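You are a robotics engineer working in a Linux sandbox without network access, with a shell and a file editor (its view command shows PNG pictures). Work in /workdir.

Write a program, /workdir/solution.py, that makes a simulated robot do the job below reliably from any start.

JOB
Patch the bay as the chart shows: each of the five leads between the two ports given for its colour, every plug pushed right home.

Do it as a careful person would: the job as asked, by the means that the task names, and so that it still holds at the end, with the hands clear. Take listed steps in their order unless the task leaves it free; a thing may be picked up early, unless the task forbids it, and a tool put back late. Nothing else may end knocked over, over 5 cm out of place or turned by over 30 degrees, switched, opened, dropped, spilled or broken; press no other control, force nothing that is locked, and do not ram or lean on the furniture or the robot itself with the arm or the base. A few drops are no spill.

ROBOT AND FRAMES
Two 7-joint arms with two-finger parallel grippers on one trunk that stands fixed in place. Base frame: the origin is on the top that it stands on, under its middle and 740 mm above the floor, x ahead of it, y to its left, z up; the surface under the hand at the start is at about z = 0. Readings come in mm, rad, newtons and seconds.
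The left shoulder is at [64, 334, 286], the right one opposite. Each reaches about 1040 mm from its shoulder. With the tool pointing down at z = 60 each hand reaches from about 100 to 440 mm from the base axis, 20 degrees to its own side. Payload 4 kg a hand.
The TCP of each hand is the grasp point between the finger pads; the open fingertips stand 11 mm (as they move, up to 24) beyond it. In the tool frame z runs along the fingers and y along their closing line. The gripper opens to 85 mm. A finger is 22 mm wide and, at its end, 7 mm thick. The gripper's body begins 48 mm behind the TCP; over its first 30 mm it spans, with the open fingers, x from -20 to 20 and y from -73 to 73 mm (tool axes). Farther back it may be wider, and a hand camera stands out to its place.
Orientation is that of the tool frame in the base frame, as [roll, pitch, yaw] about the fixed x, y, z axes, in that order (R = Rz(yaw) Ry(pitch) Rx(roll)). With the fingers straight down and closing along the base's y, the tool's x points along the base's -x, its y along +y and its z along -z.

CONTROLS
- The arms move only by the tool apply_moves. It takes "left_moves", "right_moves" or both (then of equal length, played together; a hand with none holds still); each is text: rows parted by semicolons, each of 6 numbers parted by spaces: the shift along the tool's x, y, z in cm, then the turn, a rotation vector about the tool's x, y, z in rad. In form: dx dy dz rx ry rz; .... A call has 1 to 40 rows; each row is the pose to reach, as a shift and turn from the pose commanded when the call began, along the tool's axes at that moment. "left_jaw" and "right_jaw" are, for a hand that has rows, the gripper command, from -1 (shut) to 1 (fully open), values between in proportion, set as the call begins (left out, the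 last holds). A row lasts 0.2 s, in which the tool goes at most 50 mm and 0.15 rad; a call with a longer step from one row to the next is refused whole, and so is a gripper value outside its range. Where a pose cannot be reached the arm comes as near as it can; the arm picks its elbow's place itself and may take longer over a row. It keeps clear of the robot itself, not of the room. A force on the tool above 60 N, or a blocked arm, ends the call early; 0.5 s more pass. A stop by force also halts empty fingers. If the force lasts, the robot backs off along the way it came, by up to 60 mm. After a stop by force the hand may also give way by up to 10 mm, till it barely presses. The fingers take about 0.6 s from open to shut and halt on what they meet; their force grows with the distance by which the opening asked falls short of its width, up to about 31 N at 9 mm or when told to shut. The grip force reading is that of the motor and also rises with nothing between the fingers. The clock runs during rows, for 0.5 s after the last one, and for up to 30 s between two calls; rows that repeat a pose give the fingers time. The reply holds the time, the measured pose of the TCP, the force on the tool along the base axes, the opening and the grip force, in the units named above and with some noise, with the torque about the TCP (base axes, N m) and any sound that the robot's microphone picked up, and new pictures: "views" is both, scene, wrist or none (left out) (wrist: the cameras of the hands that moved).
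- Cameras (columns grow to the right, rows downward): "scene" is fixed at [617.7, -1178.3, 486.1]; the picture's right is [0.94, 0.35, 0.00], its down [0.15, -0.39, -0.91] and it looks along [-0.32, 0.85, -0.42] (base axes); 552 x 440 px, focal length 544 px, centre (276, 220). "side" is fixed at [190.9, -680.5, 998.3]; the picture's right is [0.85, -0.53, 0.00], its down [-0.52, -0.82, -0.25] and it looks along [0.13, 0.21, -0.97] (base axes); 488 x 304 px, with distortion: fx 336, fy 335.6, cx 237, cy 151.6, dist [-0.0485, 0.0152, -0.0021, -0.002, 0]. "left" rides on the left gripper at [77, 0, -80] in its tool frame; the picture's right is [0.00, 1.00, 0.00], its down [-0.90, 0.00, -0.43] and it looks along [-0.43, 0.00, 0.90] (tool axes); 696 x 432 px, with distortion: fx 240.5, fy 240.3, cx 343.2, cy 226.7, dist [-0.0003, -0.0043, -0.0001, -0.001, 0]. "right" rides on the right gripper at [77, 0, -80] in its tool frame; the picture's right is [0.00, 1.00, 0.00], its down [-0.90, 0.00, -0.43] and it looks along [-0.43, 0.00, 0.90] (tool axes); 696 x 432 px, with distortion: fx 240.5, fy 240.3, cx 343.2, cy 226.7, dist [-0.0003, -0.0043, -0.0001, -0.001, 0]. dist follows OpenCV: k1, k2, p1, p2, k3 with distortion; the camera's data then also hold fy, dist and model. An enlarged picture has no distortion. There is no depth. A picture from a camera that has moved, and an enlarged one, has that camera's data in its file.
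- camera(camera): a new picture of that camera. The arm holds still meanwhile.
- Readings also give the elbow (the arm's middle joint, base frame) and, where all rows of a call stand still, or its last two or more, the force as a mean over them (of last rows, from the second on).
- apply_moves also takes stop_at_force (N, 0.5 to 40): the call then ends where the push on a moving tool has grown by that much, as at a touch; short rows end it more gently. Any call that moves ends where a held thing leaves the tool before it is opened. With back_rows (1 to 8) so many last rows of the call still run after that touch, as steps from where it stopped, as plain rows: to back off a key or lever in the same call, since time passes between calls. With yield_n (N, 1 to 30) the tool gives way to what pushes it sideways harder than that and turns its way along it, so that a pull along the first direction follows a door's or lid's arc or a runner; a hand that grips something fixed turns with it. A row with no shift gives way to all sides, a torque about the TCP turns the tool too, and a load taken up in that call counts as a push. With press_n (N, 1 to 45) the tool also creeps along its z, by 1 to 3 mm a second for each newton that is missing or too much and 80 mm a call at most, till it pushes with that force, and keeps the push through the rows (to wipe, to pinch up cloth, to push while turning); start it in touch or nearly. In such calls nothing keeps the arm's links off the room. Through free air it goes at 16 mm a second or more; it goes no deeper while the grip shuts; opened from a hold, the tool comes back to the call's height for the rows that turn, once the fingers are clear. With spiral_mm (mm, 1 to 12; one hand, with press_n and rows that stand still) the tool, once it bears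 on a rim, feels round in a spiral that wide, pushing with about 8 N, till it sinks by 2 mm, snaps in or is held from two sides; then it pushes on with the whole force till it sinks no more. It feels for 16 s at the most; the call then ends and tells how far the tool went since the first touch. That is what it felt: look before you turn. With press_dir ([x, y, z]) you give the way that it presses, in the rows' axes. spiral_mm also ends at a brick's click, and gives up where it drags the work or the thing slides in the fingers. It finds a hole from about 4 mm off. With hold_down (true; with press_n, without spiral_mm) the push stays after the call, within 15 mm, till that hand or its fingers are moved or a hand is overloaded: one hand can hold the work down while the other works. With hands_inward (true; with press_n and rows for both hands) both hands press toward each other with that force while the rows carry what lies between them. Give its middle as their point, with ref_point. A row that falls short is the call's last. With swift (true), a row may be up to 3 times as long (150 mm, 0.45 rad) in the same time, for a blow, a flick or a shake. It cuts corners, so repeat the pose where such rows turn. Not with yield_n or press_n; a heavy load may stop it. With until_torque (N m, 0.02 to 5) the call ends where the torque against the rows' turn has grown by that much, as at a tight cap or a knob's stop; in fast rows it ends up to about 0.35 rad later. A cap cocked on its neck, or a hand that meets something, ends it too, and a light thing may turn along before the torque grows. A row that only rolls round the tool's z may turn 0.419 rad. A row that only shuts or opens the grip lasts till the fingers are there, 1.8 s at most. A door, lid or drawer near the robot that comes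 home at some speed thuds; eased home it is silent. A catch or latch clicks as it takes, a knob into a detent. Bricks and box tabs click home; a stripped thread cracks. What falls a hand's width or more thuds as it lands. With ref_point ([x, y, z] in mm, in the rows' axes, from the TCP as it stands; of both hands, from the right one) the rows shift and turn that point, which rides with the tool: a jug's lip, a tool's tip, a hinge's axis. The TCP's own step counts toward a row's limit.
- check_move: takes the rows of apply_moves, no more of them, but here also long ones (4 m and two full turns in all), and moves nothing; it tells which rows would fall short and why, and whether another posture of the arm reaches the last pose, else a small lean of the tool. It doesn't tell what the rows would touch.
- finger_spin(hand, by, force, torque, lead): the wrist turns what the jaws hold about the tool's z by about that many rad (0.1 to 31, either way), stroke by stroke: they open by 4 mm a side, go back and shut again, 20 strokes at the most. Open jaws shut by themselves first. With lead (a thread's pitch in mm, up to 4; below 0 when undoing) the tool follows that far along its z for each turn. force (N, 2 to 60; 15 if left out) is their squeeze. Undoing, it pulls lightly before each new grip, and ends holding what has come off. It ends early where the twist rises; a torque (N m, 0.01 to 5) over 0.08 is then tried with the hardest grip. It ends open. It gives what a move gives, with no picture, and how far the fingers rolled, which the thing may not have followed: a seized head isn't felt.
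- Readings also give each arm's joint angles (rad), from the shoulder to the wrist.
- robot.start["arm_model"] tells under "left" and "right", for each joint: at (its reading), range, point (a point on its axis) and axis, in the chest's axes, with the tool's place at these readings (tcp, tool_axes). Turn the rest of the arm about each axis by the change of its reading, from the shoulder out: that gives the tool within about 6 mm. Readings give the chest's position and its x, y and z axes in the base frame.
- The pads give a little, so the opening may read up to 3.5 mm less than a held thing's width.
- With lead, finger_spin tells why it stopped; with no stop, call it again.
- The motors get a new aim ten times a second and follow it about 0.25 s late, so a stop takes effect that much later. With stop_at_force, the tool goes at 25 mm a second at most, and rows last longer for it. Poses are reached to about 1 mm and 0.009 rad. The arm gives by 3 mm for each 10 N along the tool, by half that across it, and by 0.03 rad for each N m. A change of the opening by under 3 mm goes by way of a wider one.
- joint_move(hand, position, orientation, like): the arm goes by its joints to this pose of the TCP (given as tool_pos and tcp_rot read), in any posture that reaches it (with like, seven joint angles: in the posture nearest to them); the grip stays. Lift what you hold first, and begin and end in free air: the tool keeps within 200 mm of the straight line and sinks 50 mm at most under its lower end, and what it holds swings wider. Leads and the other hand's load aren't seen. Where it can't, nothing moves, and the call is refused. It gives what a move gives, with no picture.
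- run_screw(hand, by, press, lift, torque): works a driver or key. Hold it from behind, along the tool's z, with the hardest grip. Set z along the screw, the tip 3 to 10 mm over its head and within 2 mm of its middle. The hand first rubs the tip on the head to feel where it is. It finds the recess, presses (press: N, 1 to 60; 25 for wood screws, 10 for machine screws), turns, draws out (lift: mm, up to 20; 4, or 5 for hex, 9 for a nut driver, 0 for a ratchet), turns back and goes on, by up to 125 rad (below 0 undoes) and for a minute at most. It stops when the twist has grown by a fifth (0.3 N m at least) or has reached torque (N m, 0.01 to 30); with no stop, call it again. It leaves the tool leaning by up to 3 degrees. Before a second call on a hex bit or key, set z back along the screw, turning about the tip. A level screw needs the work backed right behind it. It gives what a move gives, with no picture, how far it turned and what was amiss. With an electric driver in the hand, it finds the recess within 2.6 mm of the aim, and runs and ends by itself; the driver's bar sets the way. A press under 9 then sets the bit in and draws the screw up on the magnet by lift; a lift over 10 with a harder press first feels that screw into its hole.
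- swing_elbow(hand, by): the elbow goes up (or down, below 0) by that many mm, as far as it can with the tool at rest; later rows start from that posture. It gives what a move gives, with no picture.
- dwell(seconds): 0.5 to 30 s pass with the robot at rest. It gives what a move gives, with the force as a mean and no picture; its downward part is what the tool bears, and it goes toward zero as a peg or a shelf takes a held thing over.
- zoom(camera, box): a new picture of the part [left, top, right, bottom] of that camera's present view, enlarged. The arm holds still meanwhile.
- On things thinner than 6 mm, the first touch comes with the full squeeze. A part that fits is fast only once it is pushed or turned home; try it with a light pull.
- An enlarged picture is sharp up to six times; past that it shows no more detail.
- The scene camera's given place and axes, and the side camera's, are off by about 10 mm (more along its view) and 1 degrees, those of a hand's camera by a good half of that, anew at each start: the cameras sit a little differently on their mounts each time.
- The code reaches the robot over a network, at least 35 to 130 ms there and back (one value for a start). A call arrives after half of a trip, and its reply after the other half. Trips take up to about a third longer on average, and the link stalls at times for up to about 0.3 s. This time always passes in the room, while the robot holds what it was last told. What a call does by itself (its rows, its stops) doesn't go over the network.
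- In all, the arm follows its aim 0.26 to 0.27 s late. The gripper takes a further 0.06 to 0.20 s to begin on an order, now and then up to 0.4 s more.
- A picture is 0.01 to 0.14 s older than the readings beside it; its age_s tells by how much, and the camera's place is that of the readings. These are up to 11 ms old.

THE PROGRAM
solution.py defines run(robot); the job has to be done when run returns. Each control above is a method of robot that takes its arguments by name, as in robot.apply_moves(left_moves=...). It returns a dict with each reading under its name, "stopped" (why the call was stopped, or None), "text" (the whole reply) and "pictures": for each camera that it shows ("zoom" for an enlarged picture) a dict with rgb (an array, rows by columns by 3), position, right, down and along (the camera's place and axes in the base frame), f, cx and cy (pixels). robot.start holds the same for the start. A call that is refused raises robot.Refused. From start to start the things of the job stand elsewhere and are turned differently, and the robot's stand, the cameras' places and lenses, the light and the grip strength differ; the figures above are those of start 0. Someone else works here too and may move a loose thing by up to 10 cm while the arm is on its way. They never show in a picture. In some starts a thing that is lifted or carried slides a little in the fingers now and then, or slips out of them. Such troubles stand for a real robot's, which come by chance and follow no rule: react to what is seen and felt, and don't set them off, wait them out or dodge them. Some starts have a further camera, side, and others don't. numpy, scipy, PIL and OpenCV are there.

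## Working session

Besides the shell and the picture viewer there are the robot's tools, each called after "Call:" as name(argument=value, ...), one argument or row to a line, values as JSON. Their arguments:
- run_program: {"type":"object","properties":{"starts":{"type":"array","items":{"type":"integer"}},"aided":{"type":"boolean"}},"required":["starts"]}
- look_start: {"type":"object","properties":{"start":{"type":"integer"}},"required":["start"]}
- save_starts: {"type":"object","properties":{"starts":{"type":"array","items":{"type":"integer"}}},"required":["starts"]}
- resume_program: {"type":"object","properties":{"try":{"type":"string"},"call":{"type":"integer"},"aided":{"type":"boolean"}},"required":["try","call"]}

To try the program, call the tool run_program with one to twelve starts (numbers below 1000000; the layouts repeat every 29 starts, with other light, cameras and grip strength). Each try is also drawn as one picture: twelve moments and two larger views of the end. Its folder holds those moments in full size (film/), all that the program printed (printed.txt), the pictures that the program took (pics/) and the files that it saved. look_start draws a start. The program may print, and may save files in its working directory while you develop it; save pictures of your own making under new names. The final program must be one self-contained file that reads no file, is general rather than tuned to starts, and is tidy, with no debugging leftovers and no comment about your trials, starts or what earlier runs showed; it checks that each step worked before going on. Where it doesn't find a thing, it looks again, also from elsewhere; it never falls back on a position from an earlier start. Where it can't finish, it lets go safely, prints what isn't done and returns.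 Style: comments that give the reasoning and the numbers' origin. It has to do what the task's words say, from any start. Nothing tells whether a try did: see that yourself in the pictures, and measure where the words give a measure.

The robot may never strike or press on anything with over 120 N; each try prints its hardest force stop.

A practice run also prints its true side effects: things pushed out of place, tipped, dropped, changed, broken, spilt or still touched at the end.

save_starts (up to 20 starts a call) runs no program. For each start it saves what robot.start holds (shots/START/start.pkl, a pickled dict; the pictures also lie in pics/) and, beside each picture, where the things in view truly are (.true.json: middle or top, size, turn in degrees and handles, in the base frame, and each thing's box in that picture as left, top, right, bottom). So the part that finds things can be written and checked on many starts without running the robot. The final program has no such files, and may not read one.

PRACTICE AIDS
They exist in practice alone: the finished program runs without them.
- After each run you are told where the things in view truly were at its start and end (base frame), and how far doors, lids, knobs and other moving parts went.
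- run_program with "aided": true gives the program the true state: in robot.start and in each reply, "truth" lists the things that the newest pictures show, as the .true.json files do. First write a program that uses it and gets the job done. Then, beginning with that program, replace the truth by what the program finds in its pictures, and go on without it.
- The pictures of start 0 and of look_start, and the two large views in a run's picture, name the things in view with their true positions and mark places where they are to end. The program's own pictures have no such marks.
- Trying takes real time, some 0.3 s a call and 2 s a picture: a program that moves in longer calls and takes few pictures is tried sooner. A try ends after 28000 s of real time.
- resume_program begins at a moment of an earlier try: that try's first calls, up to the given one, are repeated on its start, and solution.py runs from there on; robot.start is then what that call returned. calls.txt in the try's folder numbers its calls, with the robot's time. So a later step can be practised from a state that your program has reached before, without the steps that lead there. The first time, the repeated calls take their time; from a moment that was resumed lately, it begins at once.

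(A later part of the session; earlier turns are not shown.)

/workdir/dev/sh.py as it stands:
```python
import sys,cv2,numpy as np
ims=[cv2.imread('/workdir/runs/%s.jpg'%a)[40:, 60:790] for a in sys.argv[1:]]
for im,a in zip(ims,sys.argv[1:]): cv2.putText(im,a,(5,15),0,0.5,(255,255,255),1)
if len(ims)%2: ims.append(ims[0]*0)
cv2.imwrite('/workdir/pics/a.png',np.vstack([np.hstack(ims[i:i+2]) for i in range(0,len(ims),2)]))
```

Call:
run_program(
  starts=[214,243,187,190,194,199],
)

```text
start 214: the program ran to its end; ended at 1112 s after 310 calls; force stops 0; side effects: none; picture: runs/024_start214/film.png
truly, at the start (base frame, mm): red patch lead middle [205.0, -431.0, 4.0]; red plug middle [297.0, -339.0, 7.0], turned -52.0 degrees; red plug middle [320.0, -376.0, 7.0], turned -54.0 degrees; yellow patch lead middle [476.0, -678.0, 3.0]; yellow plug middle [521.0, -557.0, 7.0], turned -31.0 degrees; yellow plug middle [560.0, -581.0, 7.0], turned -31.0 degrees; green patch lead middle [178.0, -375.0, 4.0]; green plug middle [210.0, -246.0, 7.0], turned -20.0 degrees; green plug middle [242.0, -269.0, 7.0], turned -19.0 degrees; blue patch lead middle [352.0, -576.0, 3.0]; blue plug middle [437.0, -479.0, 7.0], turned -51.0 degrees; blue plug middle [465.0, -515.0, 7.0], turned -51.0 degrees; purple patch lead middle [304.0, -494.0, 3.0]; purple plug middle [374.0, -385.0, 7.0], turned -43.0 degrees; purple plug middle [407.0, -416.0, 7.0], turned -43.0 degrees; patch bay middle [493.0, -313.0, 44.0], turned -41.0 degrees
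truly, at the end (base frame, mm): red patch lead middle [333.0, -383.0, 25.0]; red plug middle [499.0, -397.0, 40.0], turned 138.0 degrees; red plug middle [298.0, -216.0, 40.0], turned 139.0 degrees; yellow patch lead middle [321.0, -392.0, 22.0]; yellow plug middle [325.0, -241.0, 40.0], turned -42.0 degrees; yellow plug middle [471.0, -373.0, 40.0], turned -42.0 degrees; green patch lead middle [381.0, -427.0, 26.0]; green plug middle [353.0, -265.0, 40.0], turned -42.0 degrees; green plug middle [554.0, -447.0, 40.0], turned -42.0 degrees; blue patch lead middle [374.0, -439.0, 19.0]; blue plug middle [380.0, -290.0, 40.0], turned -42.0 degrees; blue plug middle [526.0, -422.0, 40.0], turned -42.0 degrees; purple patch lead middle [433.0, -490.0, 18.0]; purple plug middle [435.0, -340.0, 40.0], turned -42.0 degrees; purple plug middle [581.0, -472.0, 40.0], turned -42.0 degrees; patch bay middle [495.0, -310.0, 44.0], turned -42.0 degrees
moving a blue plug | moving a blue plug | moving a red plug | moving a green plug | lead could not be taken all way | moving a red plug | done: all ten plugs are home

start 243: the program ran to its end; ended at 1173 s after 333 calls; force stops 0; side effects: none; picture: runs/024_start243/film.png
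truly, at the start (base frame, mm): red patch lead middle [205.0, -431.0, 4.0]; red plug middle [297.0, -339.0, 7.0], turned -52.0 degrees; red plug middle [320.0, -376.0, 7.0], turned -54.0 degrees; yellow patch lead middle [476.0, -678.0, 3.0]; yellow plug middle [521.0, -557.0, 7.0], turned -31.0 degrees; yellow plug middle [560.0, -581.0, 7.0], turned -31.0 degrees; green patch lead middle [178.0, -375.0, 4.0]; green plug middle [210.0, -246.0, 7.0], turned -20.0 degrees; green plug middle [242.0, -269.0, 7.0], turned -19.0 degrees; blue patch lead middle [352.0, -576.0, 3.0]; blue plug middle [437.0, -479.0, 7.0], turned -51.0 degrees; blue plug middle [465.0, -515.0, 7.0], turned -51.0 degrees; purple patch lead middle [304.0, -494.0, 3.0]; purple plug middle [374.0, -385.0, 7.0], turned -43.0 degrees; purple plug middle [407.0, -416.0, 7.0], turned -43.0 degrees; patch chart middle [614.0, -169.0, 166.0], turned -45.0 degrees
truly, at the end (base frame, mm): red patch lead middle [334.0, -380.0, 27.0]; red plug middle [501.0, -395.0, 40.0], turned 138.0 degrees; red plug middle [299.0, -215.0, 40.0], turned 139.0 degrees; yellow patch lead middle [322.0, -390.0, 23.0]; yellow plug middle [327.0, -239.0, 40.0], turned -42.0 degrees; yellow plug middle [473.0, -371.0, 40.0], turned -42.0 degrees; green patch lead middle [383.0, -426.0, 27.0]; green plug middle [354.0, -264.0, 40.0], turned -42.0 degrees; green plug middle [556.0, -445.0, 40.0], turned -42.0 degrees; blue patch lead middle [377.0, -439.0, 19.0]; blue plug middle [382.0, -289.0, 40.0], turned -42.0 degrees; blue plug middle [528.0, -420.0, 40.0], turned -42.0 degrees; purple patch lead middle [436.0, -490.0, 18.0]; purple plug middle [437.0, -338.0, 40.0], turned -42.0 degrees; purple plug middle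 [583.0, -469.0, 40.0], turned -42.0 degrees; patch bay middle [497.0, -308.0, 44.0], turned -42.0 degrees
moving a purple plug | moving a red plug | moving a green plug | lead could not be taken all way | lead could not be taken all way | lead could not be taken all way | moving a yellow plug | done: all ten plugs are home

start 187: the program ran to its end; ended at 1034 s after 317 calls; force stops 0; side effects: none; picture: runs/024_start187/film.png
truly, at the start (base frame, mm): red patch lead middle [217.0, -473.0, 3.0]; red plug middle [298.0, -372.0, 7.0], turned -49.0 degrees; red plug middle [328.0, -407.0, 7.0], turned -49.0 degrees; yellow patch lead middle [515.0, -704.0, 3.0]; yellow plug middle [531.0, -576.0, 7.0], turned -18.0 degrees; yellow plug middle [575.0, -590.0, 7.0], turned -18.0 degrees; green patch lead middle [173.0, -408.0, 3.0]; green plug middle [214.0, -286.0, 7.0], turned -29.0 degrees; green plug middle [254.0, -308.0, 7.0], turned -29.0 degrees; blue patch lead middle [438.0, -635.0, 3.0]; blue plug middle [454.0, -507.0, 7.0], turned -17.0 degrees; blue plug middle [498.0, -520.0, 7.0], turned -17.0 degrees; purple patch lead middle [306.0, -512.0, 3.0]; purple plug middle [386.0, -410.0, 7.0], turned -48.0 degrees; purple plug middle [416.0, -445.0, 7.0], turned -48.0 degrees; patch chart middle [646.0, -184.0, 166.0], turned -45.0 degrees
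truly, at the end (base frame, mm): red patch lead middle [360.0, -393.0, 21.0]; red plug middle [346.0, -226.0, 40.0], turned -49.0 degrees; red plug middle [523.0, -431.0, 40.0], turned -50.0 degrees; yellow patch lead middle [347.0, -403.0, 21.0]; yellow plug middle [370.0, -254.0, 40.0], turned -49.0 degrees; yellow plug middle [498.0, -403.0, 40.0], turned -50.0 degrees; green patch lead middle [407.0, -451.0, 29.0]; green plug middle [394.0, -282.0, 40.0], turned -49.0 degrees; green plug middle [571.0, -487.0, 40.0], turned -50.0 degrees; blue patch lead middle [401.0, -463.0, 24.0]; blue plug middle [547.0, -459.0, 40.0], turned 131.0 degrees; blue plug middle [418.0, -310.0, 40.0], turned -50.0 degrees; purple patch lead middle [444.0, -515.0, 22.0]; purple plug middle [467.0, -366.0, 40.0], turned -49.0 degrees; purple plug middle [595.0, -515.0, 40.0], turned -50.0 degrees; patch bay middle [530.0, -344.0, 44.0], turned -49.0 degrees
moving a purple plug | moving a blue plug | lead could not be taken all way | lead could not be taken all way | moving a blue plug | moving a blue plug | done: all ten plugs are home

start 190: the program ran to its end; ended at 1067 s after 311 calls; force stops 0; side effects: none; picture: runs/024_start190/film.png
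truly, at the start (base frame, mm): red patch lead middle [254.0, -443.0, 3.0]; red plug middle [319.0, -332.0, 7.0], turned -41.0 degrees; red plug middle [354.0, -362.0, 7.0], turned -41.0 degrees; yellow patch lead middle [462.0, -649.0, 3.0]; yellow plug middle [553.0, -558.0, 7.0], turned -55.0 degrees; yellow plug middle [579.0, -596.0, 7.0], turned -55.0 degrees; green patch lead middle [162.0, -402.0, 3.0]; green plug middle [237.0, -297.0, 7.0], turned -46.0 degrees; green plug middle [269.0, -330.0, 7.0], turned -46.0 degrees; blue patch lead middle [337.0, -545.0, 3.0]; blue plug middle [450.0, -482.0, 7.0], turned -66.0 degrees; blue plug middle [464.0, -527.0, 7.0], turned -72.0 degrees; purple patch lead middle [299.0, -502.0, 5.0]; purple plug middle [378.0, -400.0, 7.0], turned -47.0 degrees; purple plug middle [409.0, -434.0, 7.0], turned -47.0 degrees; patch chart middle [676.0, -226.0, 166.0], turned -45.0 degrees
truly, at the end (base frame, mm): red patch lead middle [315.0, -358.0, 21.0]; red plug middle [283.0, -192.0, 40.0], turned -43.0 degrees; red plug middle [480.0, -378.0, 40.0], turned -44.0 degrees; yellow patch lead middle [303.0, -368.0, 21.0]; yellow plug middle [310.0, -217.0, 40.0], turned -43.0 degrees; yellow plug middle [453.0, -352.0, 40.0], turned -44.0 degrees; green patch lead middle [368.0, -410.0, 25.0]; green plug middle [337.0, -243.0, 40.0], turned -43.0 degrees; green plug middle [534.0, -428.0, 40.0], turned -44.0 degrees; blue patch lead middle [357.0, -419.0, 19.0]; blue plug middle [364.0, -268.0, 40.0], turned -43.0 degrees; blue plug middle [507.0, -403.0, 40.0], turned -44.0 degrees; purple patch lead middle [411.0, -470.0, 20.0]; purple plug middle [418.0, -319.0, 40.0], turned -43.0 degrees; purple plug middle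 [561.0, -454.0, 40.0], turned -44.0 degrees; patch bay middle [478.0, -290.0, 44.0], turned -43.0 degrees
moving a red plug | moving a green plug | moving a green plug | moving a yellow plug | moving a yellow plug | done: all ten plugs are home

start 194: the program ran to its end; ended at 1069 s after 323 calls; force stops 0; side effects: none; picture: runs/024_start194/film.png
truly, at the start (base frame, mm): red patch lead middle [259.0, -463.0, 3.0]; red plug middle [312.0, -345.0, 7.0], turned -35.0 degrees; red plug middle [350.0, -372.0, 7.0], turned -35.0 degrees; yellow patch lead middle [455.0, -633.0, 3.0]; yellow plug middle [543.0, -539.0, 7.0], turned -54.0 degrees; yellow plug middle [571.0, -576.0, 7.0], turned -54.0 degrees; green patch lead middle [167.0, -374.0, 3.0]; green plug middle [229.0, -260.0, 7.0], turned -39.0 degrees; green plug middle [265.0, -289.0, 7.0], turned -39.0 degrees; blue patch lead middle [375.0, -590.0, 3.0]; blue plug middle [459.0, -491.0, 7.0], turned -51.0 degrees; blue plug middle [488.0, -527.0, 7.0], turned -51.0 degrees; purple patch lead middle [310.0, -519.0, 3.0]; purple plug middle [376.0, -408.0, 7.0], turned -41.0 degrees; purple plug middle [411.0, -438.0, 7.0], turned -41.0 degrees; patch chart middle [621.0, -175.0, 166.0], turned -44.0 degrees
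truly, at the end (base frame, mm): red patch lead middle [329.0, -389.0, 21.0]; red plug middle [302.0, -223.0, 40.0], turned -44.0 degrees; red plug middle [494.0, -413.0, 40.0], turned -45.0 degrees; yellow patch lead middle [315.0, -398.0, 21.0]; yellow plug middle [328.0, -249.0, 40.0], turned -44.0 degrees; yellow plug middle [468.0, -387.0, 40.0], turned -45.0 degrees; green patch lead middle [380.0, -441.0, 25.0]; green plug middle [354.0, -275.0, 40.0], turned -44.0 degrees; green plug middle [547.0, -465.0, 40.0], turned -45.0 degrees; blue patch lead middle [369.0, -450.0, 19.0]; blue plug middle [380.0, -301.0, 40.0], turned -45.0 degrees; blue plug middle [520.0, -439.0, 40.0], turned -45.0 degrees; purple patch lead middle [423.0, -503.0, 19.0]; purple plug middle [433.0, -353.0, 40.0], turned -44.0 degrees; purple plug middle [573.0, -491.0, 40.0], turned -45.0 degrees; patch bay middle [494.0, -326.0, 44.0], turned -45.0 degrees
moving a purple plug | moving a purple plug | moving a red plug | moving a blue plug | moving a blue plug | moving a blue plug | moving a yellow plug | done: all ten plugs are home

start 199: the program ran to its end; ended at 1030 s after 327 calls; force stops 0; side effects: none; picture: runs/024_start199/film.png
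truly, at the start (base frame, mm): red patch lead middle [232.0, -435.0, 3.0]; red plug middle [316.0, -337.0, 7.0], turned -51.0 degrees; red plug middle [345.0, -372.0, 7.0], turned -51.0 degrees; yellow patch lead middle [399.0, -625.0, 5.0]; yellow plug middle [508.0, -571.0, 7.0], turned -74.0 degrees; yellow plug middle [523.0, -581.0, 7.0], turned -66.0 degrees; green patch lead middle [152.0, -422.0, 3.0]; green plug middle [211.0, -307.0, 7.0], turned -37.0 degrees; green plug middle [248.0, -335.0, 7.0], turned -37.0 degrees; blue patch lead middle [389.0, -604.0, 4.0]; blue plug middle [468.0, -499.0, 7.0], turned -46.0 degrees; blue plug middle [473.0, -517.0, 7.0], turned -30.0 degrees; purple patch lead middle [343.0, -541.0, 3.0]; purple plug middle [386.0, -419.0, 7.0], turned -30.0 degrees; purple plug middle [426.0, -442.0, 7.0], turned -30.0 degrees; patch bay middle [522.0, -325.0, 44.0], turned -43.0 degrees
truly, at the end (base frame, mm): red patch lead middle [359.0, -391.0, 20.0]; red plug middle [327.0, -226.0, 40.0], turned -43.0 degrees; red plug middle [524.0, -412.0, 40.0], turned -44.0 degrees; yellow patch lead middle [346.0, -401.0, 20.0]; yellow plug middle [354.0, -252.0, 40.0], turned -43.0 degrees; yellow plug middle [497.0, -386.0, 40.0], turned -43.0 degrees; green patch lead middle [411.0, -443.0, 27.0]; green plug middle [381.0, -277.0, 40.0], turned -43.0 degrees; green plug middle [578.0, -462.0, 40.0], turned -44.0 degrees; blue patch lead middle [407.0, -456.0, 29.0]; blue plug middle [551.0, -437.0, 40.0], turned 137.0 degrees; blue plug middle [408.0, -302.0, 40.0], turned -43.0 degrees; purple patch lead middle [455.0, -504.0, 19.0]; purple plug middle [462.0, -353.0, 40.0], turned -43.0 degrees; purple plug middle [605.0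, -488.0, 40.0], turned -44.0 degrees; patch bay middle [522.0, -324.0, 44.0], turned -43.0 degrees
moving a purple plug | moving a red plug | moving a yellow plug | moving a yellow plug | moving a blue plug | moving a blue plug | moving a blue plug | done: all ten plugs are home
```

```bash
cd /workdir/runs; for r in 024_start214 024_start243 024_start187; do echo == $r; grep -n -B7 -A1 "could not be taken" $r/log.txt | cut -c1-220; done
```

```text
== 024_start214
292-   692s close_on/hover at [-33.9 -94.4 124.9] F [ 0.4  0.2 -0.2] gap 28.4 j7 -2.36 el 134 q2 0.5  
293-   696s pick_up/close_on at [-34.4 -95.8  43. ] F [0.1 1.  0.2] gap 28.4 j7 -2.08 el 134 q2 0.6  
294-   698s pick_up/close_on at [-35.1 -93.9  23.7] F [ 0.4 -0.6  0.7] gap 28.4 j7 -2.00 el 128 q2 0.7 row 2 : asked 
295-   699s pick_up/close_on at [-33.9 -94.9  24.3] F [-0.5 -0.2 -0.3] gap 14.2 j7 -2.00 el 129 q2 0.7  
296-HELD 41 [-23.2  -0.4  16.6] pitch 0.031 yaw 0.003 sc 0.79 tip [ 10.7 -65.9   8.8]
297-   705s carry/lead_through at [ -84.1 -126.4   81.9] F [ 2.5  2.3 -1.3] gap 14.2 j7 -2.16 el 123 q2 0.5 row 7 : asked 
298-   710s carry/lead_through at [-34.7 -95.6  29.2] F [ 0.5 -0.7  1. ] gap 14.2 j7 -2.02 el 132 q2 0.7  
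299:>> the lead could not be taken all the way
300-   711s let_go/set_gap at [-35.4 -95.3  29.4] F [0.4 0.2 0.4] gap 20.6 j7 -2.02 el 134 q2 0.7  
== 024_start243
281-   676s close_on/hover at [-37.8 -96.7 125.6] F [ 0.2 -0.6  0.1] gap 26.5 j7 -2.36 el 137 q2 0.5  
282-   680s pick_up/close_on at [-39.5 -96.5  42.3] F [ 0.3 -0.2 -0.4] gap 26.5 j7 -2.07 el 136 q2 0.6  
283-   682s pick_up/close_on at [-38.5 -95.4  23.8] F [-0.9  0.1  1.1] gap 26.5 j7 -1.98 el 125 q2 0.7 row 1 : asked 
284-   683s pick_up/close_on at [-38.3 -97.2  24.7] F [-0.3 -0.7  0.4] gap 13.9 j7 -1.98 el 129 q2 0.7  
285-HELD 37 [-24.    0.1  17.4] pitch 0.020 yaw 0.001 sc 0.72 tip [  6.8 -67.4   8.1]
286-   690s carry/lead_through at [ -82.7 -126.1   81.5] F [ 1.   2.1 -1.6] gap 13.9 j7 -2.14 el 127 q2 0.5 row 7 : asked 
287-   694s carry/lead_through at [-39.4 -97.6  29.7] F [ 0.  -1.3  0.4] gap 13.9 j7 -2.01 el 131 q2 0.7  
288:>> the lead could not be taken all the way
289-   696s let_go/set_gap at [-38.9 -96.7  29.7] F [ 0.6 -0.7 -0.3] gap 20.9 j7 -2.01 el 131 q2 0.7  
--
300-   710s close_on/hover at [ -32.  -119.7  124.5] F [ 0.7 -0.5 -0.2] gap 31.7 j7 -2.32 el 118 q2 0.4  
301-   714s pick_up/close_on at [ -32.  -120.4   42.6] F [1.2 0.9 1.1] gap 31.7 j7 -1.89 el 116 q2 0.6  
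302-   716s pick_up/close_on at [ -30.8 -119.    24.3] F [1.  0.1 0.5] gap 31.7 j7 -1.76 el 105 q2 0.6 row 1 : asked 
303-   717s pick_up/close_on at [ -31.8 -118.5   25.2] F [-0.3  0.2 -0.3] gap 14.0 j7 -1.77 el 107 q2 0.6  
304-HELD 40 [-21.6  -0.1  12.8] pitch 0.220 yaw 0.005 sc 0.77 tip [ 12.9 -93.6  23. ]
305-   723s carry/lead_through at [ -32.  -117.8  130.2] F [ 0.1  2.8 -3.7] gap 14.0 j7 -2.35 el 125 q2 0.4 row 8 : asked 
306-   728s carry/lead_through at [ -31.2 -121.    30.8] F [-0.2  0.7  0. ] gap 14.0 j7 -1.81 el 105 q2 0.6  
307:>> the lead could not be taken all the way
308-   730s let_go/set_gap at [ -31.3 -121.1   30.8] F [-0.3  0.2  0. ] gap 20.9 j7 -1.81 el 105 q2 0.6  
--
319-   744s close_on/hover at [ -26.4 -121.9  124.5] F [1.2 0.1 0.2] gap 24.4 j7 -2.31 el 126 q2 0.4  
320-   748s pick_up/close_on at [ -27.8 -122.4   43.2] F [ 0.3 -0.5  0.8] gap 24.4 j7 -1.89 el 114 q2 0.6  
321-   750s pick_up/close_on at [ -27.1 -121.3   24.7] F [-0.4  1.   0.9] gap 24.4 j7 -1.76 el 107 q2 0.6 row 1 : asked 
322-   751s pick_up/close_on at [ -26.7 -122.7   25.3] F [-0.5  0.3 -0.4] gap 14.1 j7 -1.76 el 103 q2 0.6  
323-HELD 43 [-18.5   0.1  11.5] pitch 0.224 yaw -0.003 sc 0.79 tip [ 15.4 -99.6  24.6]
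324-   757s carry/lead_through at [ -27.8 -121.3  125.3] F [-0.   2.3 -2.4] gap 14.1 j7 -2.32 el 125 q2 0.4 row 7 : asked 
325-   761s carry/lead_through at [ -27.4 -123.8   30.9] F [0.1 0.2 0.2] gap 13.5 j7 -1.82 el 108 q2 0.6  
326:>> the lead could not be taken all the way
327-   763s let_go/set_gap at [ -27.4 -123.7   30.9] F [-0.6 -0.1  0.4] gap 20.6 j7 -1.82 el 108 q2 0.6  
== 024_start187
251-   542s close_on/hover at [  91.8 -136.1  124.4] F [ 0.2 -0.1 -0.2] gap 22.2 j7 -1.20 el 41 q2 0.5  
252-   546s pick_up/close_on at [  89.4 -136.9   42.2] F [ 0.3  0.5 -0.1] gap 22.2 j7 -1.12 el 40 q2 0.7  
253-   547s pick_up/close_on at [  89.1 -136.7   24.9] F [1.1 0.9 1.7] gap 22.2 j7 -1.10 el 41 q2 0.7  
254-   549s pick_up/close_on at [  90.2 -135.    25.3] F [0.1 0.4 0.5] gap 13.6 j7 -1.10 el 37 q2 0.7  
255-HELD 35 [-24.8   1.   20. ] pitch -0.051 yaw 0.003 sc 0.79 tip [ 67.4 -83.5   8.4]
256-   555s carry/lead_through at [  88.2 -133.3  158. ] F [ 0.4  3.1 -3.5] gap 13.6 j7 -1.24 el 40 q2 0.5 row 9 : asked 
257-   561s carry/lead_through at [  88.7 -138.3   31.6] F [-0.   0.6 -0.2] gap 13.6 j7 -1.09 el 40 q2 0.7  
258:>> the lead could not be taken all the way
259-   563s let_go/set_gap at [  88.4 -138.6   31.4] F [-0.4  0.7 -0.9] gap 20.9 j7 -1.09 el 40 q2 0.7  
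--
274-   578s close_on/hover at [  86.3 -137.5  125.1] F [ 0.7 -0.6  0.1] gap 21.6 j7 -1.17 el 24 q2 0.5  
275-   582s pick_up/close_on at [  82.9 -137.4   41.6] F [ 0.1 -0.2 -0.9] gap 21.6 j7 -1.10 el 21 q2 0.7  
276-   583s pick_up/close_on at [  84.7 -136.6   25. ] F [-0.9 -0.4  0.6] gap 21.6 j7 -1.09 el 21 q2 0.7 row 1 : asked 
277-   585s pick_up/close_on at [  85.5 -137.    25.6] F [-0.1 -0.1 -0.4] gap 14.1 j7 -1.09 el 20 q2 0.7  
278-HELD 39 [-24.1   0.9  20.1] pitch -0.043 yaw -0.003 sc 0.87 tip [ 57.6 -89.    8.5]
279-   591s carry/lead_through at [  86.1 -138.7  152.1] F [ 0.   2.6 -3.6] gap 14.1 j7 -1.18 el 29 q2 0.5 row 9 : asked 
280-   597s carry/lead_through at [  84.2 -135.8   30.3] F [ 0.6 -0.  -0.1] gap 14.1 j7 -1.09 el 22 q2 0.7  
281:>> the lead could not be taken all the way
282-   598s let_go/set_gap at [  85.2 -136.    30.4] F [0.1 0.  0.1] gap 20.9 j7 -1.08 el 23 q2 0.7  
```

```bash
cd /workdir/runs; for r in 024_start214 024_start243 024_start187 024_start194; do echo == $r; grep -E "^(CHOOSE|GRIP [^n]|>> |FORCED|LIFT)" $r/log.txt | grep -v chart | cut -c1-200; done
```

```text
== 024_start214
FORCED
CHOOSE blue ['blue [  68.8 -101.4    7. ] hd -13 pitch 0.00 sc 1.36', 'blue [ 114.8 -108.4    7. ] hd -13 pitch 0.00 sc 1.42'] 0
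GRIP [ 111.2 -124.     7. ] hd -12 tilt 0.08 roll -0.00 gap 22.0 cost 0.4 draw [[108.0, -139.0, 80.0], [111.0, -138.0, 84.0], [111.0, -143.0, 29.0]]
>> moving a blue plug into the open
CHOOSE blue ['blue [  67.1 -101.1    7. ] hd -7 pitch 0.00 sc 1.36', 'blue [ 116.8 -124.4    7. ] hd -13 pitch 0.00 sc 1.44'] 1
GRIP [  64.4 -123.7    6.7] hd -10 tilt 0.08 roll 0.00 gap 22.0 cost 1.1 draw [[64.0, -125.0, 32.0]]
>> blue plug put into port 4
FORCED
CHOOSE blue ['blue [ 123.9 -120.7    7. ] hd -61 pitch 0.00 sc 1.50'] 0
GRIP [ 109.6 -128.1    7. ] hd -61 tilt 0.08 roll -0.00 gap 22.0 cost 0.4 draw [[96.0, -135.0, 80.0], [103.0, -109.0, 84.0], [99.0, -111.0, 29.0]]
>> moving a blue plug into the open
CHOOSE blue ['blue [ 114.9 -102.7    7. ] hd -61 pitch 0.00 sc 1.49'] 1
GRIP [  93.3 -114.6    6.7] hd -60 tilt 0.08 roll -0.00 gap 22.0 cost 1.1 draw [[92.0, -115.0, 32.0]]
>> blue plug put into port 9
CHOOSE purple ['purple [-42.7 -72.    7. ] hd -1 pitch 0.00 sc 1.50', 'purple [  3.3 -74.    7. ] hd -1 pitch 0.00 sc 1.50'] 0
GRIP [  2.9 -95.8   7.1] hd -2 tilt 0.08 roll -0.00 gap 22.0 cost 1.1 draw [[3.0, -97.0, 32.0]]
LIFT
>> purple plug put into port 11
CHOOSE purple ['purple [ -64.  -213.7    7. ] hd 89 pitch 0.00 sc 1.50'] 0
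GRIP [ -39.4 -213.2    6.9] hd 88 tilt 0.08 roll -0.00 gap 22.0 cost 1.1 draw [[-38.0, -213.0, 32.0]]
>> purple plug put into port 6
FORCED
CHOOSE red ['red [-129.2  -88.4    7. ] hd -13 pitch 0.00 sc 1.49', 'red [ -88.2 -101.4    7. ] hd -13 pitch 0.00 sc 1.35'] 0
GRIP [-132.8 -104.     7. ] hd -12 tilt -0.10 roll 0.00 gap 22.0 cost 1.4 draw [[-135.0, -116.0, 80.0], [33.0, -225.0, 84.0], [29.0, -227.0, 29.0]]
>> moving a red plug into the open
CHOOSE green ['green [-255.3  -87.1    7. ] hd 29 pitch 0.00 sc 1.50', 'green [-221.3  -70.1    7. ] hd 29 pitch 0.00 sc 1.50'] 0
GRIP [-209.   -90.4    6.6] hd 28 tilt -0.10 roll 0.20 gap 22.0 cost 2.8 draw [[-206.0, -86.0, 35.0]]
LIFT
>> green plug put into port 10
FORCED
CHOOSE green ['green [-116.  -219.7    7. ] hd 89 pitch 0.00 sc 1.41'] 0
GRIP [  19.5 -213.4    7. ] hd 82 tilt 0.08 roll 0.00 gap 13.0 cost 7.6 draw [[58.0, -219.0, 176.0], [-29.0, -159.0, 186.0], [11.0, -158.0, 35.0]]
>> moving a green plug into the open
CHOOSE green ['green [-107.9 -182.9    7. ] hd 83 pitch 0.00 sc 1.48'] 1
GRIP [ -77.4 -185.8    6.8] hd 82 tilt 0.08 roll 0.00 gap 22.0 cost 3.2 draw [[-76.0, -186.0, 32.0]]
>> green plug put into port 3
CHOOSE red ['red [-13.4 -85.4   7. ] hd -67 pitch 0.00 sc 1.40', 'red [  -4.9 -230.5    7. ] hd -109 pitch 0.00 sc 1.49'] 1
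GRIP [-34.6 -94.7   6.9] hd -57 tilt 0.00 roll 0.00 gap 28.19064486223416 cost 2.3 draw [[-35.0, -95.0, 74.0], [-100.0, -138.0, 84.0]]
LIFT
>> the lead could not be taken all the way
FORCED
CHOOSE red ['red [ -11.1 -121.5    7. ] hd -85 pitch 0.00 sc 1.41', 'red [  -6.  -224.3    7. ] hd -91 pitch 0.00 sc 1.49'] 2
GRIP [ -22. -224.    7.] hd -93 tilt 0.08 roll -0.00 gap 22.0 cost 1.7 draw [[-37.0, -223.0, 80.0], [18.0, -224.0, 84.0], [13.0, -225.0, 29.0]]
>> moving a red plug into the open
CHOOSE red ['red [ -11.1 -122.5    7. ] hd -85 pitch 0.00 sc 1.43', 'red [  27.9 -221.5    7. ] hd -85 pitch 0.00 sc 1.49'] 3
GRIP [   6.  -223.7    6.7] hd -81 tilt 0.08 roll 0.00 gap 24.626816654094235 cost 1.1 draw [[5.0, -224.0, 32.0]]
LIFT
>> red plug put into port 8
CHOOSE red ['red [-206.6 -207.2    7. ] hd 77 pitch 0.00 sc 1.50'] 0
GRIP [-179.9 -212.5    6.8] hd 73 tilt 0.34 roll 0.11 gap 22.0 cost 2.6 draw [[-172.0, -213.0, 35.0]]
>> red plug put into port 1
CHOOSE yellow ['yellow [ 180.8 -105.3    7. ] hd 11 pitch 0.00 sc 1.50', 'yellow [225.8 -96.3   7. ] hd 11 pitch 0.00 sc 1.49'] 0
GRIP [ 185.2 -128.6    7.1] hd 10 tilt 0.08 roll 0.00 gap 22.0 cost 1.1 draw [[185.0, -130.0, 32.0]]
LIFT
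>> yellow plug put into port 2
CHOOSE yellow ['yellow [  70.  -228.3    7. ] hd -91 pitch 0.00 sc 1.49'] 0
GRIP [  45.4 -228.3    7.1] hd -82 tilt 0.08 roll 0.00 gap 28.2834474089492 cost 1.1 draw [[44.0, -228.0, 32.0]]
>> yellow plug put into port 7
>> done: all ten plugs are home
== 024_start243
CHOOSE blue ['blue [  69.8 -100.4    7. ] hd -13 pitch 0.00 sc 1.45', 'blue [ 114.8 -109.4    7. ] hd -13 pitch 0.00 sc 1.49'] 0
GRIP [  64.2 -123.4    6.8] hd -10 tilt 0.08 roll 0.00 gap 22.0 cost 1.1 draw [[64.0, -125.0, 32.0]]
>> blue plug put into port 4
CHOOSE blue ['blue [ 119.9 -106.2    7. ] hd -55 pitch 0.00 sc 1.48'] 0
GRIP [  99.4 -120.6    6.9] hd -57 tilt 0.08 roll -0.00 gap 22.0 cost 1.1 draw [[98.0, -121.0, 32.0]]
>> blue plug put into port 9
CHOOSE purple ['purple [-42.8 -72.    7. ] hd -1 pitch 0.00 sc 1.50', 'purple [  3.2 -73.    7. ] hd -1 pitch 0.00 sc 1.50'] 0
GRIP [  3.5 -95.9   7. ] hd -2 tilt 0.08 roll 0.00 gap 22.0 cost 1.1 draw [[3.0, -97.0, 32.0]]
LIFT
>> purple plug put into port 11
FORCED
CHOOSE purple ['purple [ -65.  -222.8    7. ] hd 89 pitch 0.00 sc 1.50'] 0
GRIP [ -49.  -222.5    7. ] hd 90 tilt 0.08 roll -0.00 gap 22.0 cost 0.7 draw [[-34.0, -222.0, 80.0], [-29.0, -234.0, 84.0], [-25.0, -233.0, 29.0]]
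>> moving a purple plug into the open
CHOOSE purple ['purple [ -41.9 -234.6    7. ] hd 95 pitch 0.00 sc 1.50'] 1
GRIP [ -17.2 -233.6    6.8] hd 93 tilt 0.08 roll 0.00 gap 22.0 cost 1.1 draw [[-16.0, -234.0, 32.0]]
>> purple plug put into port 6
FORCED
CHOOSE red ['red [-130.1  -88.5    7. ] hd -13 pitch 0.00 sc 1.50', 'red [ -92.9 -101.1    7. ] hd -7 pitch 0.00 sc 1.43'] 0
GRIP [-133.8 -104.     7. ] hd -11 tilt -0.10 roll 0.00 gap 22.0 cost 1.4 draw [[-136.0, -116.0, 80.0], [33.0, -225.0, 84.0], [29.0, -227.0, 29.0]]
>> moving a red plug into the open
CHOOSE green ['green [-256.2  -88.1    7. ] hd 29 pitch 0.00 sc 1.50', 'green [-222.2  -69.1    7. ] hd 29 pitch 0.00 sc 1.50'] 0
GRIP [-210.   -91.4    6.9] hd 27 tilt -0.10 roll 0.20 gap 22.0 cost 2.8 draw [[-207.0, -88.0, 35.0]]
LIFT
>> green plug put into port 10
FORCED
CHOOSE green ['green [ -66.9 -240.9    7. ] hd 83 pitch 0.00 sc 1.44'] 0
GRIP [  44.7 -245.7    7. ] hd 92 tilt 0.08 roll 0.00 gap 13.0 cost 5.1 draw [[70.0, -245.0, 120.0], [49.0, -284.0, 130.0], [82.0, -289.0, 35.0]]
>> moving a green plug into the open
CHOOSE green ['green [ -27.7 -277.2    7. ] hd 101 pitch 0.00 sc 1.50'] 1
GRIP [  -5.3 -273.     7. ] hd 99 tilt 0.08 roll -0.00 gap 22.0 cost 1.1 draw [[-4.0, -273.0, 32.0]]
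>> green plug put into port 3
CHOOSE red ['red [-16.3 -86.4   7. ] hd -67 pitch 0.00 sc 1.42', 'red [  -4.5 -234.9    7. ] hd -103 pitch 0.00 sc 1.50'] 1
GRIP [-38.5 -96.6   6.9] hd -56 tilt 0.00 roll 0.00 gap 26.505660402893948 cost 2.3 draw [[-38.0, -97.0, 74.0], [-98.0, -136.0, 84.0]]
LIFT
>> the lead could not be taken all the way
CHOOSE red ['red [ -14.3 -114.8    7. ] hd -79 pitch 0.00 sc 1.45', 'red [  -5.  -231.4    7. ] hd -91 pitch 0.00 sc 1.47'] 2
GRIP [ -30.3 -118.7    7.1] hd -61 tilt 0.08 roll -0.00 gap 31.853105112988278 cost 2.2 draw [[-32.0, -119.0, 32.0]]
LIFT
>> the lead could not be taken all the way
CHOOSE red ['red [ -13.3 -116.4    7. ] hd -67 pitch 0.00 sc 1.49', 'red [  -3.5 -235.9    7. ] hd -103 pitch 0.00 sc 1.49'] 3
GRIP [ -26.1 -121.7    7.2] hd -61 tilt 0.08 roll 0.00 gap 24.58160508552227 cost 2.1 draw [[-27.0, -122.0, 32.0]]
LIFT
>> the lead could not be taken all the way
CHOOSE red ['red [  -7.7 -125.1    7. ] hd -73 pitch 0.00 sc 1.45', 'red [  -2.5 -236.9    7. ] hd -103 pitch 0.00 sc 1.50'] 4
GRIP [ -26.7 -231.5    6.8] hd -83 tilt 0.08 roll -0.00 gap 31.10694285344757 cost 1.1 draw [[-28.0, -232.0, 32.0]]
LIFT
>> red plug put into port 8
CHOOSE red ['red [-205.  -220.6    7. ] hd 89 pitch 0.00 sc 1.50'] 0
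GRIP [-171.7 -220.5    6.9] hd 88 tilt 0.34 roll 0.00 gap 22.0 cost 2.3 draw [[-164.0, -221.0, 34.0]]
>> red plug put into port 1
CHOOSE yellow ['yellow [ 180.6 -107.3    7. ] hd 12 pitch 0.00 sc 1.48', 'yellow [ 226.6 -100.3    7. ] hd 12 pitch 0.00 sc 1.49'] 0
GRIP [ 186.1 -130.7    7. ] hd 11 tilt 0.08 roll -0.00 gap 22.0 cost 1.1 draw [[186.0, -132.0, 32.0]]
LIFT
>> yellow plug put into port 2
FORCED
CHOOSE yellow ['yellow [  50. -234.    7.] hd -90 pitch 0.00 sc 1.50'] 0
GRIP [  34. -234.    7.] hd -90 tilt 0.08 roll -0.00 gap 22.0 cost 1.1 draw [[19.0, -234.0, 80.0], [42.0, -224.0, 84.0], [37.0, -225.0, 29.0]]
>> moving a yellow plug into the open
CHOOSE yellow ['yellow [  54. -222.    7.] hd -90 pitch 0.00 sc 1.49'] 1
GRIP [  30.1 -223.6    6.9] hd -80 tilt 0.08 roll -0.00 gap 26.517957531552497 cost 1.1 draw [[29.0, -224.0, 32.0]]
>> yellow plug put into port 7
>> done: all ten plugs are home
== 024_start187
CHOOSE purple ['purple [-45.3 -91.    7. ] hd 1 pitch 0.00 sc 1.50', 'purple [  0.7 -90.    7. ] hd 1 pitch 0.00 sc 1.50'] 0
GRIP [   1.3 -112.6    6.8] hd 0 tilt 0.08 roll 0.00 gap 22.0 cost 1.1 draw [[1.0, -114.0, 32.0]]
>> purple plug put into port 11
FORCED
CHOOSE purple ['purple [-51.9 -90.3   7. ] hd 55 pitch 0.00 sc 1.50'] 0
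GRIP [-38.8 -99.4   7. ] hd 54 tilt 0.08 roll 0.00 gap 22.0 cost 0.4 draw [[-27.0, -108.0, 80.0], [-43.0, -97.0, 84.0], [-39.0, -99.0, 29.0]]
>> moving a purple plug into the open
CHOOSE purple ['purple [-51.9 -87.8   7. ] hd 61 pitch 0.00 sc 1.49'] 1
GRIP [-31.7 -98.4   6.5] hd 58 tilt 0.08 roll 0.00 gap 22.0 cost 1.1 draw [[-30.0, -99.0, 32.0]]
>> purple plug put into port 6
CHOOSE red ['red [-132.3 -133.     7. ] hd 1 pitch 0.00 sc 1.50', 'red [ -86.3 -132.     7. ] hd 1 pitch 0.00 sc 1.50'] 0
GRIP [ -85.3 -153.8    6.9] hd 0 tilt 0.08 roll -0.00 gap 22.0 cost 1.1 draw [[-85.0, -155.0, 32.0]]
>> red plug put into port 8
CHOOSE red ['red [-145.9 -127.8    7. ] hd 61 pitch 0.00 sc 1.50'] 0
GRIP [-123.5 -138.     6.5] hd 61 tilt 0.08 roll 0.00 gap 22.0 cost 1.1 draw [[-122.0, -139.0, 32.0]]
>> red plug put into port 1
CHOOSE yellow ['yellow [175.2 -93.4   7. ] hd 31 pitch 0.00 sc 1.36', 'yellow [213.2 -66.4   7. ] hd 31 pitch 0.00 sc 1.49'] 0
GRIP [ 185.  -109.4    7.1] hd 31 tilt 0.08 roll -0.00 gap 22.0 cost 1.1 draw [[204.0, -141.0, 32.0]]
LIFT
>> yellow plug put into port 2
CHOOSE yellow ['yellow [  59.  -222.6    7. ] hd -89 pitch 0.00 sc 1.47'] 0
GRIP [  35.1 -225.4    7.1] hd -74 tilt 0.08 roll 0.00 gap 28.407124450893267 cost 1.1 draw [[34.0, -226.0, 32.0]]
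>> yellow plug put into port 7
FORCED
CHOOSE blue ['blue [  71.2 -103.5    7. ] hd 31 pitch 0.00 sc 1.49', 'blue [110.2 -79.5   7. ] hd 31 pitch 0.00 sc 1.50'] 0
GRIP [ 152.6 -147.3    7. ] hd 32 tilt 0.08 roll 0.00 gap 13.0 cost 2.0 draw [[166.0, -169.0, 120.0], [60.0, -231.0, 130.0], [82.0, -240.0, 35.0]]
>> moving a blue plug into the open
CHOOSE blue ['blue [  21.3 -178.9    7. ] hd 79 pitch 0.00 sc 1.48', 'blue [  78.7 -113.6    7. ] hd 25 pitch 0.00 sc 1.45'] 1
GRIP [  88.7 -134.4    6.8] hd 23 tilt 0.08 roll -0.00 gap 22.0 cost 1.1 draw [[89.0, -136.0, 32.0]]
LIFT
>> the lead could not be taken all the way
CHOOSE blue ['blue [  23.1 -184.6    7. ] hd 85 pitch 0.00 sc 1.42', 'blue [  71.2 -115.5    7. ] hd 31 pitch 0.00 sc 1.39'] 2
GRIP [  83.9 -135.9    6.8] hd 29 tilt 0.08 roll 0.00 gap 22.0 cost 1.1 draw [[85.0, -137.0, 32.0]]
LIFT
>> the lead could not be taken all the way
FORCED
CHOOSE blue ['blue [  24.1 -187.6    7. ] hd 85 pitch 0.00 sc 1.41', 'blue [  69.2 -117.5    7. ] hd 31 pitch 0.00 sc 1.35'] 3
GRIP [  77.5 -131.1    7. ] hd 31 tilt 0.08 roll 0.00 gap 22.0 cost 1.6 draw [[85.0, -144.0, 80.0], [95.0, -88.0, 84.0], [92.0, -92.0, 29.0]]
>> moving a blue plug into the open
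CHOOSE blue ['blue [ -36.9 -174.8    7. ] hd 61 pitch 0.00 sc 1.33', 'blue [ 92.1 -73.3   7. ] hd -11 pitch 0.00 sc 1.50'] 4
GRIP [ -20.1 -181.6    7. ] hd 60 tilt 0.08 roll 0.00 gap 22.0 cost 1.1 draw [[22.0, -206.0, 32.0]]
LIFT
>> blue plug put into port 4
FORCED
CHOOSE blue ['blue [ 152.  -222.6    7. ] hd -89 pitch 0.00 sc 1.49'] 0
GRIP [ 136. -223.    7.] hd -87 tilt 0.08 roll 0.00 gap 22.0 cost 1.1 draw [[121.0, -224.0, 80.0], [186.0, -143.0, 84.0], [182.0, -144.0, 29.0]]
>> moving a blue plug into the open
CHOOSE blue ['blue [ 197.4 -137.7    7. ] hd -65 pitch 0.00 sc 1.45'] 1
GRIP [ 175.4 -147.6    6.7] hd -67 tilt 0.08 roll -0.00 gap 22.0 cost 1.1 draw [[174.0, -148.0, 32.0]]
>> blue plug put into port 9
CHOOSE green ['green [-252.6 -141.     7. ] hd 19 pitch 0.00 sc 1.50', 'green [-209.6 -125.     7. ] hd 19 pitch 0.00 sc 1.50'] 0
GRIP [-202.3 -143.5    6.8] hd 20 tilt -0.30 roll 0.00 gap 22.0 cost 2.5 draw [[-204.0, -138.0, 34.0]]
LIFT
>> green plug put into port 10
CHOOSE green ['green [-117.  -222.4    7. ] hd 91 pitch 0.00 sc 1.50'] 0
GRIP [ -91.7 -221.1    6.7] hd 91 tilt 0.08 roll 0.00 gap 22.0 cost 1.1 draw [[-90.0, -221.0, 32.0]]
>> green plug put into port 3
>> done: all ten plugs are home
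== 024_start194
FORCED
CHOOSE purple ['purple [-26.7 -79.    7. ] hd 3 pitch 0.00 sc 1.50', 'purple [ 18.3 -76.    7. ] hd 3 pitch 0.00 sc 1.50'] 0
GRIP [ 19. -92.   7.] hd 3 tilt 0.08 roll -0.00 gap 22.0 cost 0.5 draw [[20.0, -107.0, 80.0], [27.0, -90.0, 84.0], [27.0, -95.0, 29.0]]
>> moving a purple plug into the open
CHOOSE purple ['purple [-27.7 -79.    7. ] hd 3 pitch 0.00 sc 1.50', 'purple [ 29. -76.   7.] hd -3 pitch 0.00 sc 1.50'] 1
GRIP [ 27.5 -98.6   6.8] hd -4 tilt 0.08 roll -0.00 gap 22.0 cost 1.1 draw [[27.0, -100.0, 32.0]]
>> purple plug put into port 11
FORCED
CHOOSE purple ['purple [-31.9 -75.9   7. ] hd 45 pitch 0.00 sc 1.49'] 0
GRIP [-15.1 -93.    7. ] hd 47 tilt 0.08 roll -0.00 gap 22.0 cost 0.5 draw [[-4.0, -103.0, 80.0], [7.0, -91.0, 84.0], [12.0, -96.0, 29.0]]
>> moving a purple plug into the open
CHOOSE purple ['purple [ -2.9 -78.9   7. ] hd 45 pitch 0.00 sc 1.50'] 1
GRIP [ 12.2 -95.    6.7] hd 47 tilt 0.08 roll -0.00 gap 22.0 cost 1.1 draw [[13.0, -96.0, 32.0]]
>> purple plug put into port 6
CHOOSE red ['red [-117.5  -78.2    7. ] hd 9 pitch 0.00 sc 1.50', 'red [-71.5 -71.2   7. ] hd 9 pitch 0.00 sc 1.50'] 0
GRIP [-68.2 -93.    6.7] hd 10 tilt 0.08 roll 0.00 gap 22.0 cost 1.1 draw [[-68.0, -94.0, 32.0]]
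>> red plug put into port 8
FORCED
CHOOSE red ['red [-123.9  -79.9    7. ] hd 45 pitch 0.00 sc 1.50'] 0
GRIP [-107.1  -97.     7. ] hd 45 tilt 0.08 roll 0.00 gap 22.0 cost 1.2 draw [[-96.0, -108.0, 80.0], [-77.0, -91.0, 84.0], [-72.0, -96.0, 29.0]]
>> moving a red plug into the open
CHOOSE red ['red [-90.9 -74.9   7. ] hd 45 pitch 0.00 sc 1.50'] 1
GRIP [-74.6 -91.7   6.7] hd 47 tilt 0.08 roll 0.00 gap 22.0 cost 1.1 draw [[-74.0, -93.0, 32.0]]
>> red plug put into port 1
FORCED
CHOOSE blue ['blue [ 90. -78.   7.] hd -3 pitch 0.00 sc 1.49', 'blue [135. -84.   7.] hd -3 pitch 0.00 sc 1.48'] 0
GRIP [  75.7 -213.1    7. ] hd -10 tilt 0.08 roll -0.00 gap 13.0 cost 3.5 draw [[70.0, -247.0, 176.0], [52.0, -179.0, 186.0], [36.0, -217.0, 35.0]]
>> moving a blue plug into the open
CHOOSE blue ['blue [ 39.5 -86.6   7. ] hd -15 pitch 0.00 sc 1.25', 'blue [ 135.8 -110.9    7. ] hd -27 pitch 0.00 sc 1.32'] 1
GRIP [  13.  -178.8    7. ] hd -14 tilt 0.08 roll -0.00 gap 13.0 cost 3.1 draw [[6.0, -207.0, 136.0], [63.0, -135.0, 146.0], [47.0, -158.0, 35.0]]
>> moving a blue plug into the open
CHOOSE blue ['blue [ 82.4 -72.8   7. ] hd -33 pitch 0.00 sc 1.45', 'blue [ 147.4 -104.8    7. ] hd -33 pitch 0.00 sc 0.96'] 2
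GRIP [ 69.3 -92.    7.7] hd -33 tilt 0.08 roll 0.00 gap 22.0 cost 1.1 draw [[69.0, -93.0, 32.0]]
LIFT
>> blue plug put into port 4
FORCED
CHOOSE blue ['blue [ 134.8 -245.8    7. ] hd -99 pitch 0.00 sc 1.42'] 0
GRIP [  79.8 -235.3    7. ] hd 78 tilt 0.08 roll 0.00 gap 13.0 cost 1.5 draw [[64.0, -232.0, 96.0], [70.0, -122.0, 106.0], [56.0, -131.0, 35.0]]
>> moving a blue plug into the open
CHOOSE blue ['blue [ 100.3 -101.9    7. ] hd -57 pitch 0.00 sc 1.50'] 1
GRIP [  80.2 -114.     7.5] hd -57 tilt 0.08 roll 0.00 gap 22.0 cost 1.1 draw [[79.0, -115.0, 32.0]]
>> blue plug put into port 9
CHOOSE green ['green [-238.5  -78.2    7. ] hd 9 pitch 0.00 sc 1.50', 'green [-189.7  -69.     7. ] hd 3 pitch 0.00 sc 1.08'] 0
GRIP [-234.   -96.9    6.8] hd 4 tilt -0.29 roll -0.10 gap 22.0 cost 3.1 draw [[-237.0, -91.0, 35.0]]
LIFT
>> green plug put into port 3
CHOOSE green ['green [  95.  -214.3    7. ] hd -87 pitch 0.00 sc 1.49'] 0
GRIP [  70.  -216.     6.9] hd -79 tilt 0.08 roll -0.00 gap 25.300175229980933 cost 1.5 draw [[69.0, -216.0, 32.0]]
>> green plug put into port 10
CHOOSE yellow ['yellow [181. -53.   7.] hd -3 pitch 0.00 sc 0.84', 'yellow [230.8 -60.2   7. ] hd -9 pitch 0.00 sc 1.50'] 0
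GRIP [227. -85.   7.] hd -9 tilt 0.08 roll -0.00 gap 22.0 cost 1.1 draw [[227.0, -86.0, 32.0]]
LIFT
>> yellow plug put into port 7
CHOOSE yellow ['yellow [-219. -211.    7.] hd 87 pitch 0.00 sc 1.48'] 0
GRIP [-171.2 -212.4    7. ] hd 88 tilt 0.34 roll 0.11 gap 22.0 cost 3.3 draw [[-148.0, -210.0, 91.0], [160.0, -179.0, 101.0], [147.0, -184.0, 38.0]]
>> moving a yellow plug into the open
CHOOSE yellow ['yellow [ 194.4 -180.5    7. ] hd -105 pitch 0.00 sc 1.50'] 1
GRIP [ 168.7 -173.8    7.3] hd -76 tilt 0.08 roll 0.00 gap 35.90746149931191 cost 1.1 draw [[167.0, -174.0, 31.0]]
>> yellow plug put into port 2
>> done: all ten plugs are home
```

```bash
cd /workdir; grep -E "^MAP" runs/024_start243/log.txt | cut -c1-20 | tr '\n' ' '; echo; grep -E "^MAP" runs/024_start187/log.txt | cut -c1-20 | tr '\n' ' '; python dev/sh.py 024_start243/s036 024_start243/s039 024_start187/s034 024_start187/s038
```

```text
MAP 1 survey red [ - MAP 2 look  MAP 5 survey red [-1 MAP 6 look  MAP 9 survey red [-1 MAP 10 look  MAP 13 survey red [- MAP 14 look  MAP 15 look  MAP 16 survey red [- MAP 17 look  MAP 20 survey red [- MAP 21 look  MAP 22 look  MAP 23 look  MAP 24 survey red [  MAP 25 look  MAP 28 survey red [- MAP 29 look  MAP 30 look  MAP 31 survey red [  MAP 32 look  MAP 35 survey red [  MAP 36 look  MAP 38 survey red [  MAP 39 look  MAP 41 survey red [  MAP 42 look  MAP 44 survey red [  MAP 45 look  MAP 46 look  MAP 49 survey red [- MAP 50 look  MAP 53 survey yellow MAP 54 look  MAP 57 survey yellow MAP 58 look  MAP 59 look  MAP 60 survey yellow MAP 61 look  
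MAP 1 survey red [-1 MAP 2 look  MAP 5 survey red [-1 MAP 6 look  MAP 7 look  MAP 8 survey red [-1 MAP 9 look  MAP 12 survey red [- MAP 13 look  MAP 16 survey red [- MAP 17 look  MAP 20 survey yellow MAP 21 look  MAP 24 survey yellow MAP 25 look  MAP 28 survey green  MAP 29 look  MAP 30 look  MAP 31 look  MAP 32 survey green  MAP 33 look  MAP 34 look  MAP 36 survey green  MAP 37 look  MAP 38 look  MAP 40 survey green  MAP 41 look  MAP 42 look  MAP 43 look  MAP 44 survey green  MAP 45 look  MAP 48 survey green  MAP 49 look  MAP 50 look  MAP 51 survey green  MAP 52 look  MAP 55 survey green  MAP 56 look  MAP 59 survey green  MAP 60 look  
```

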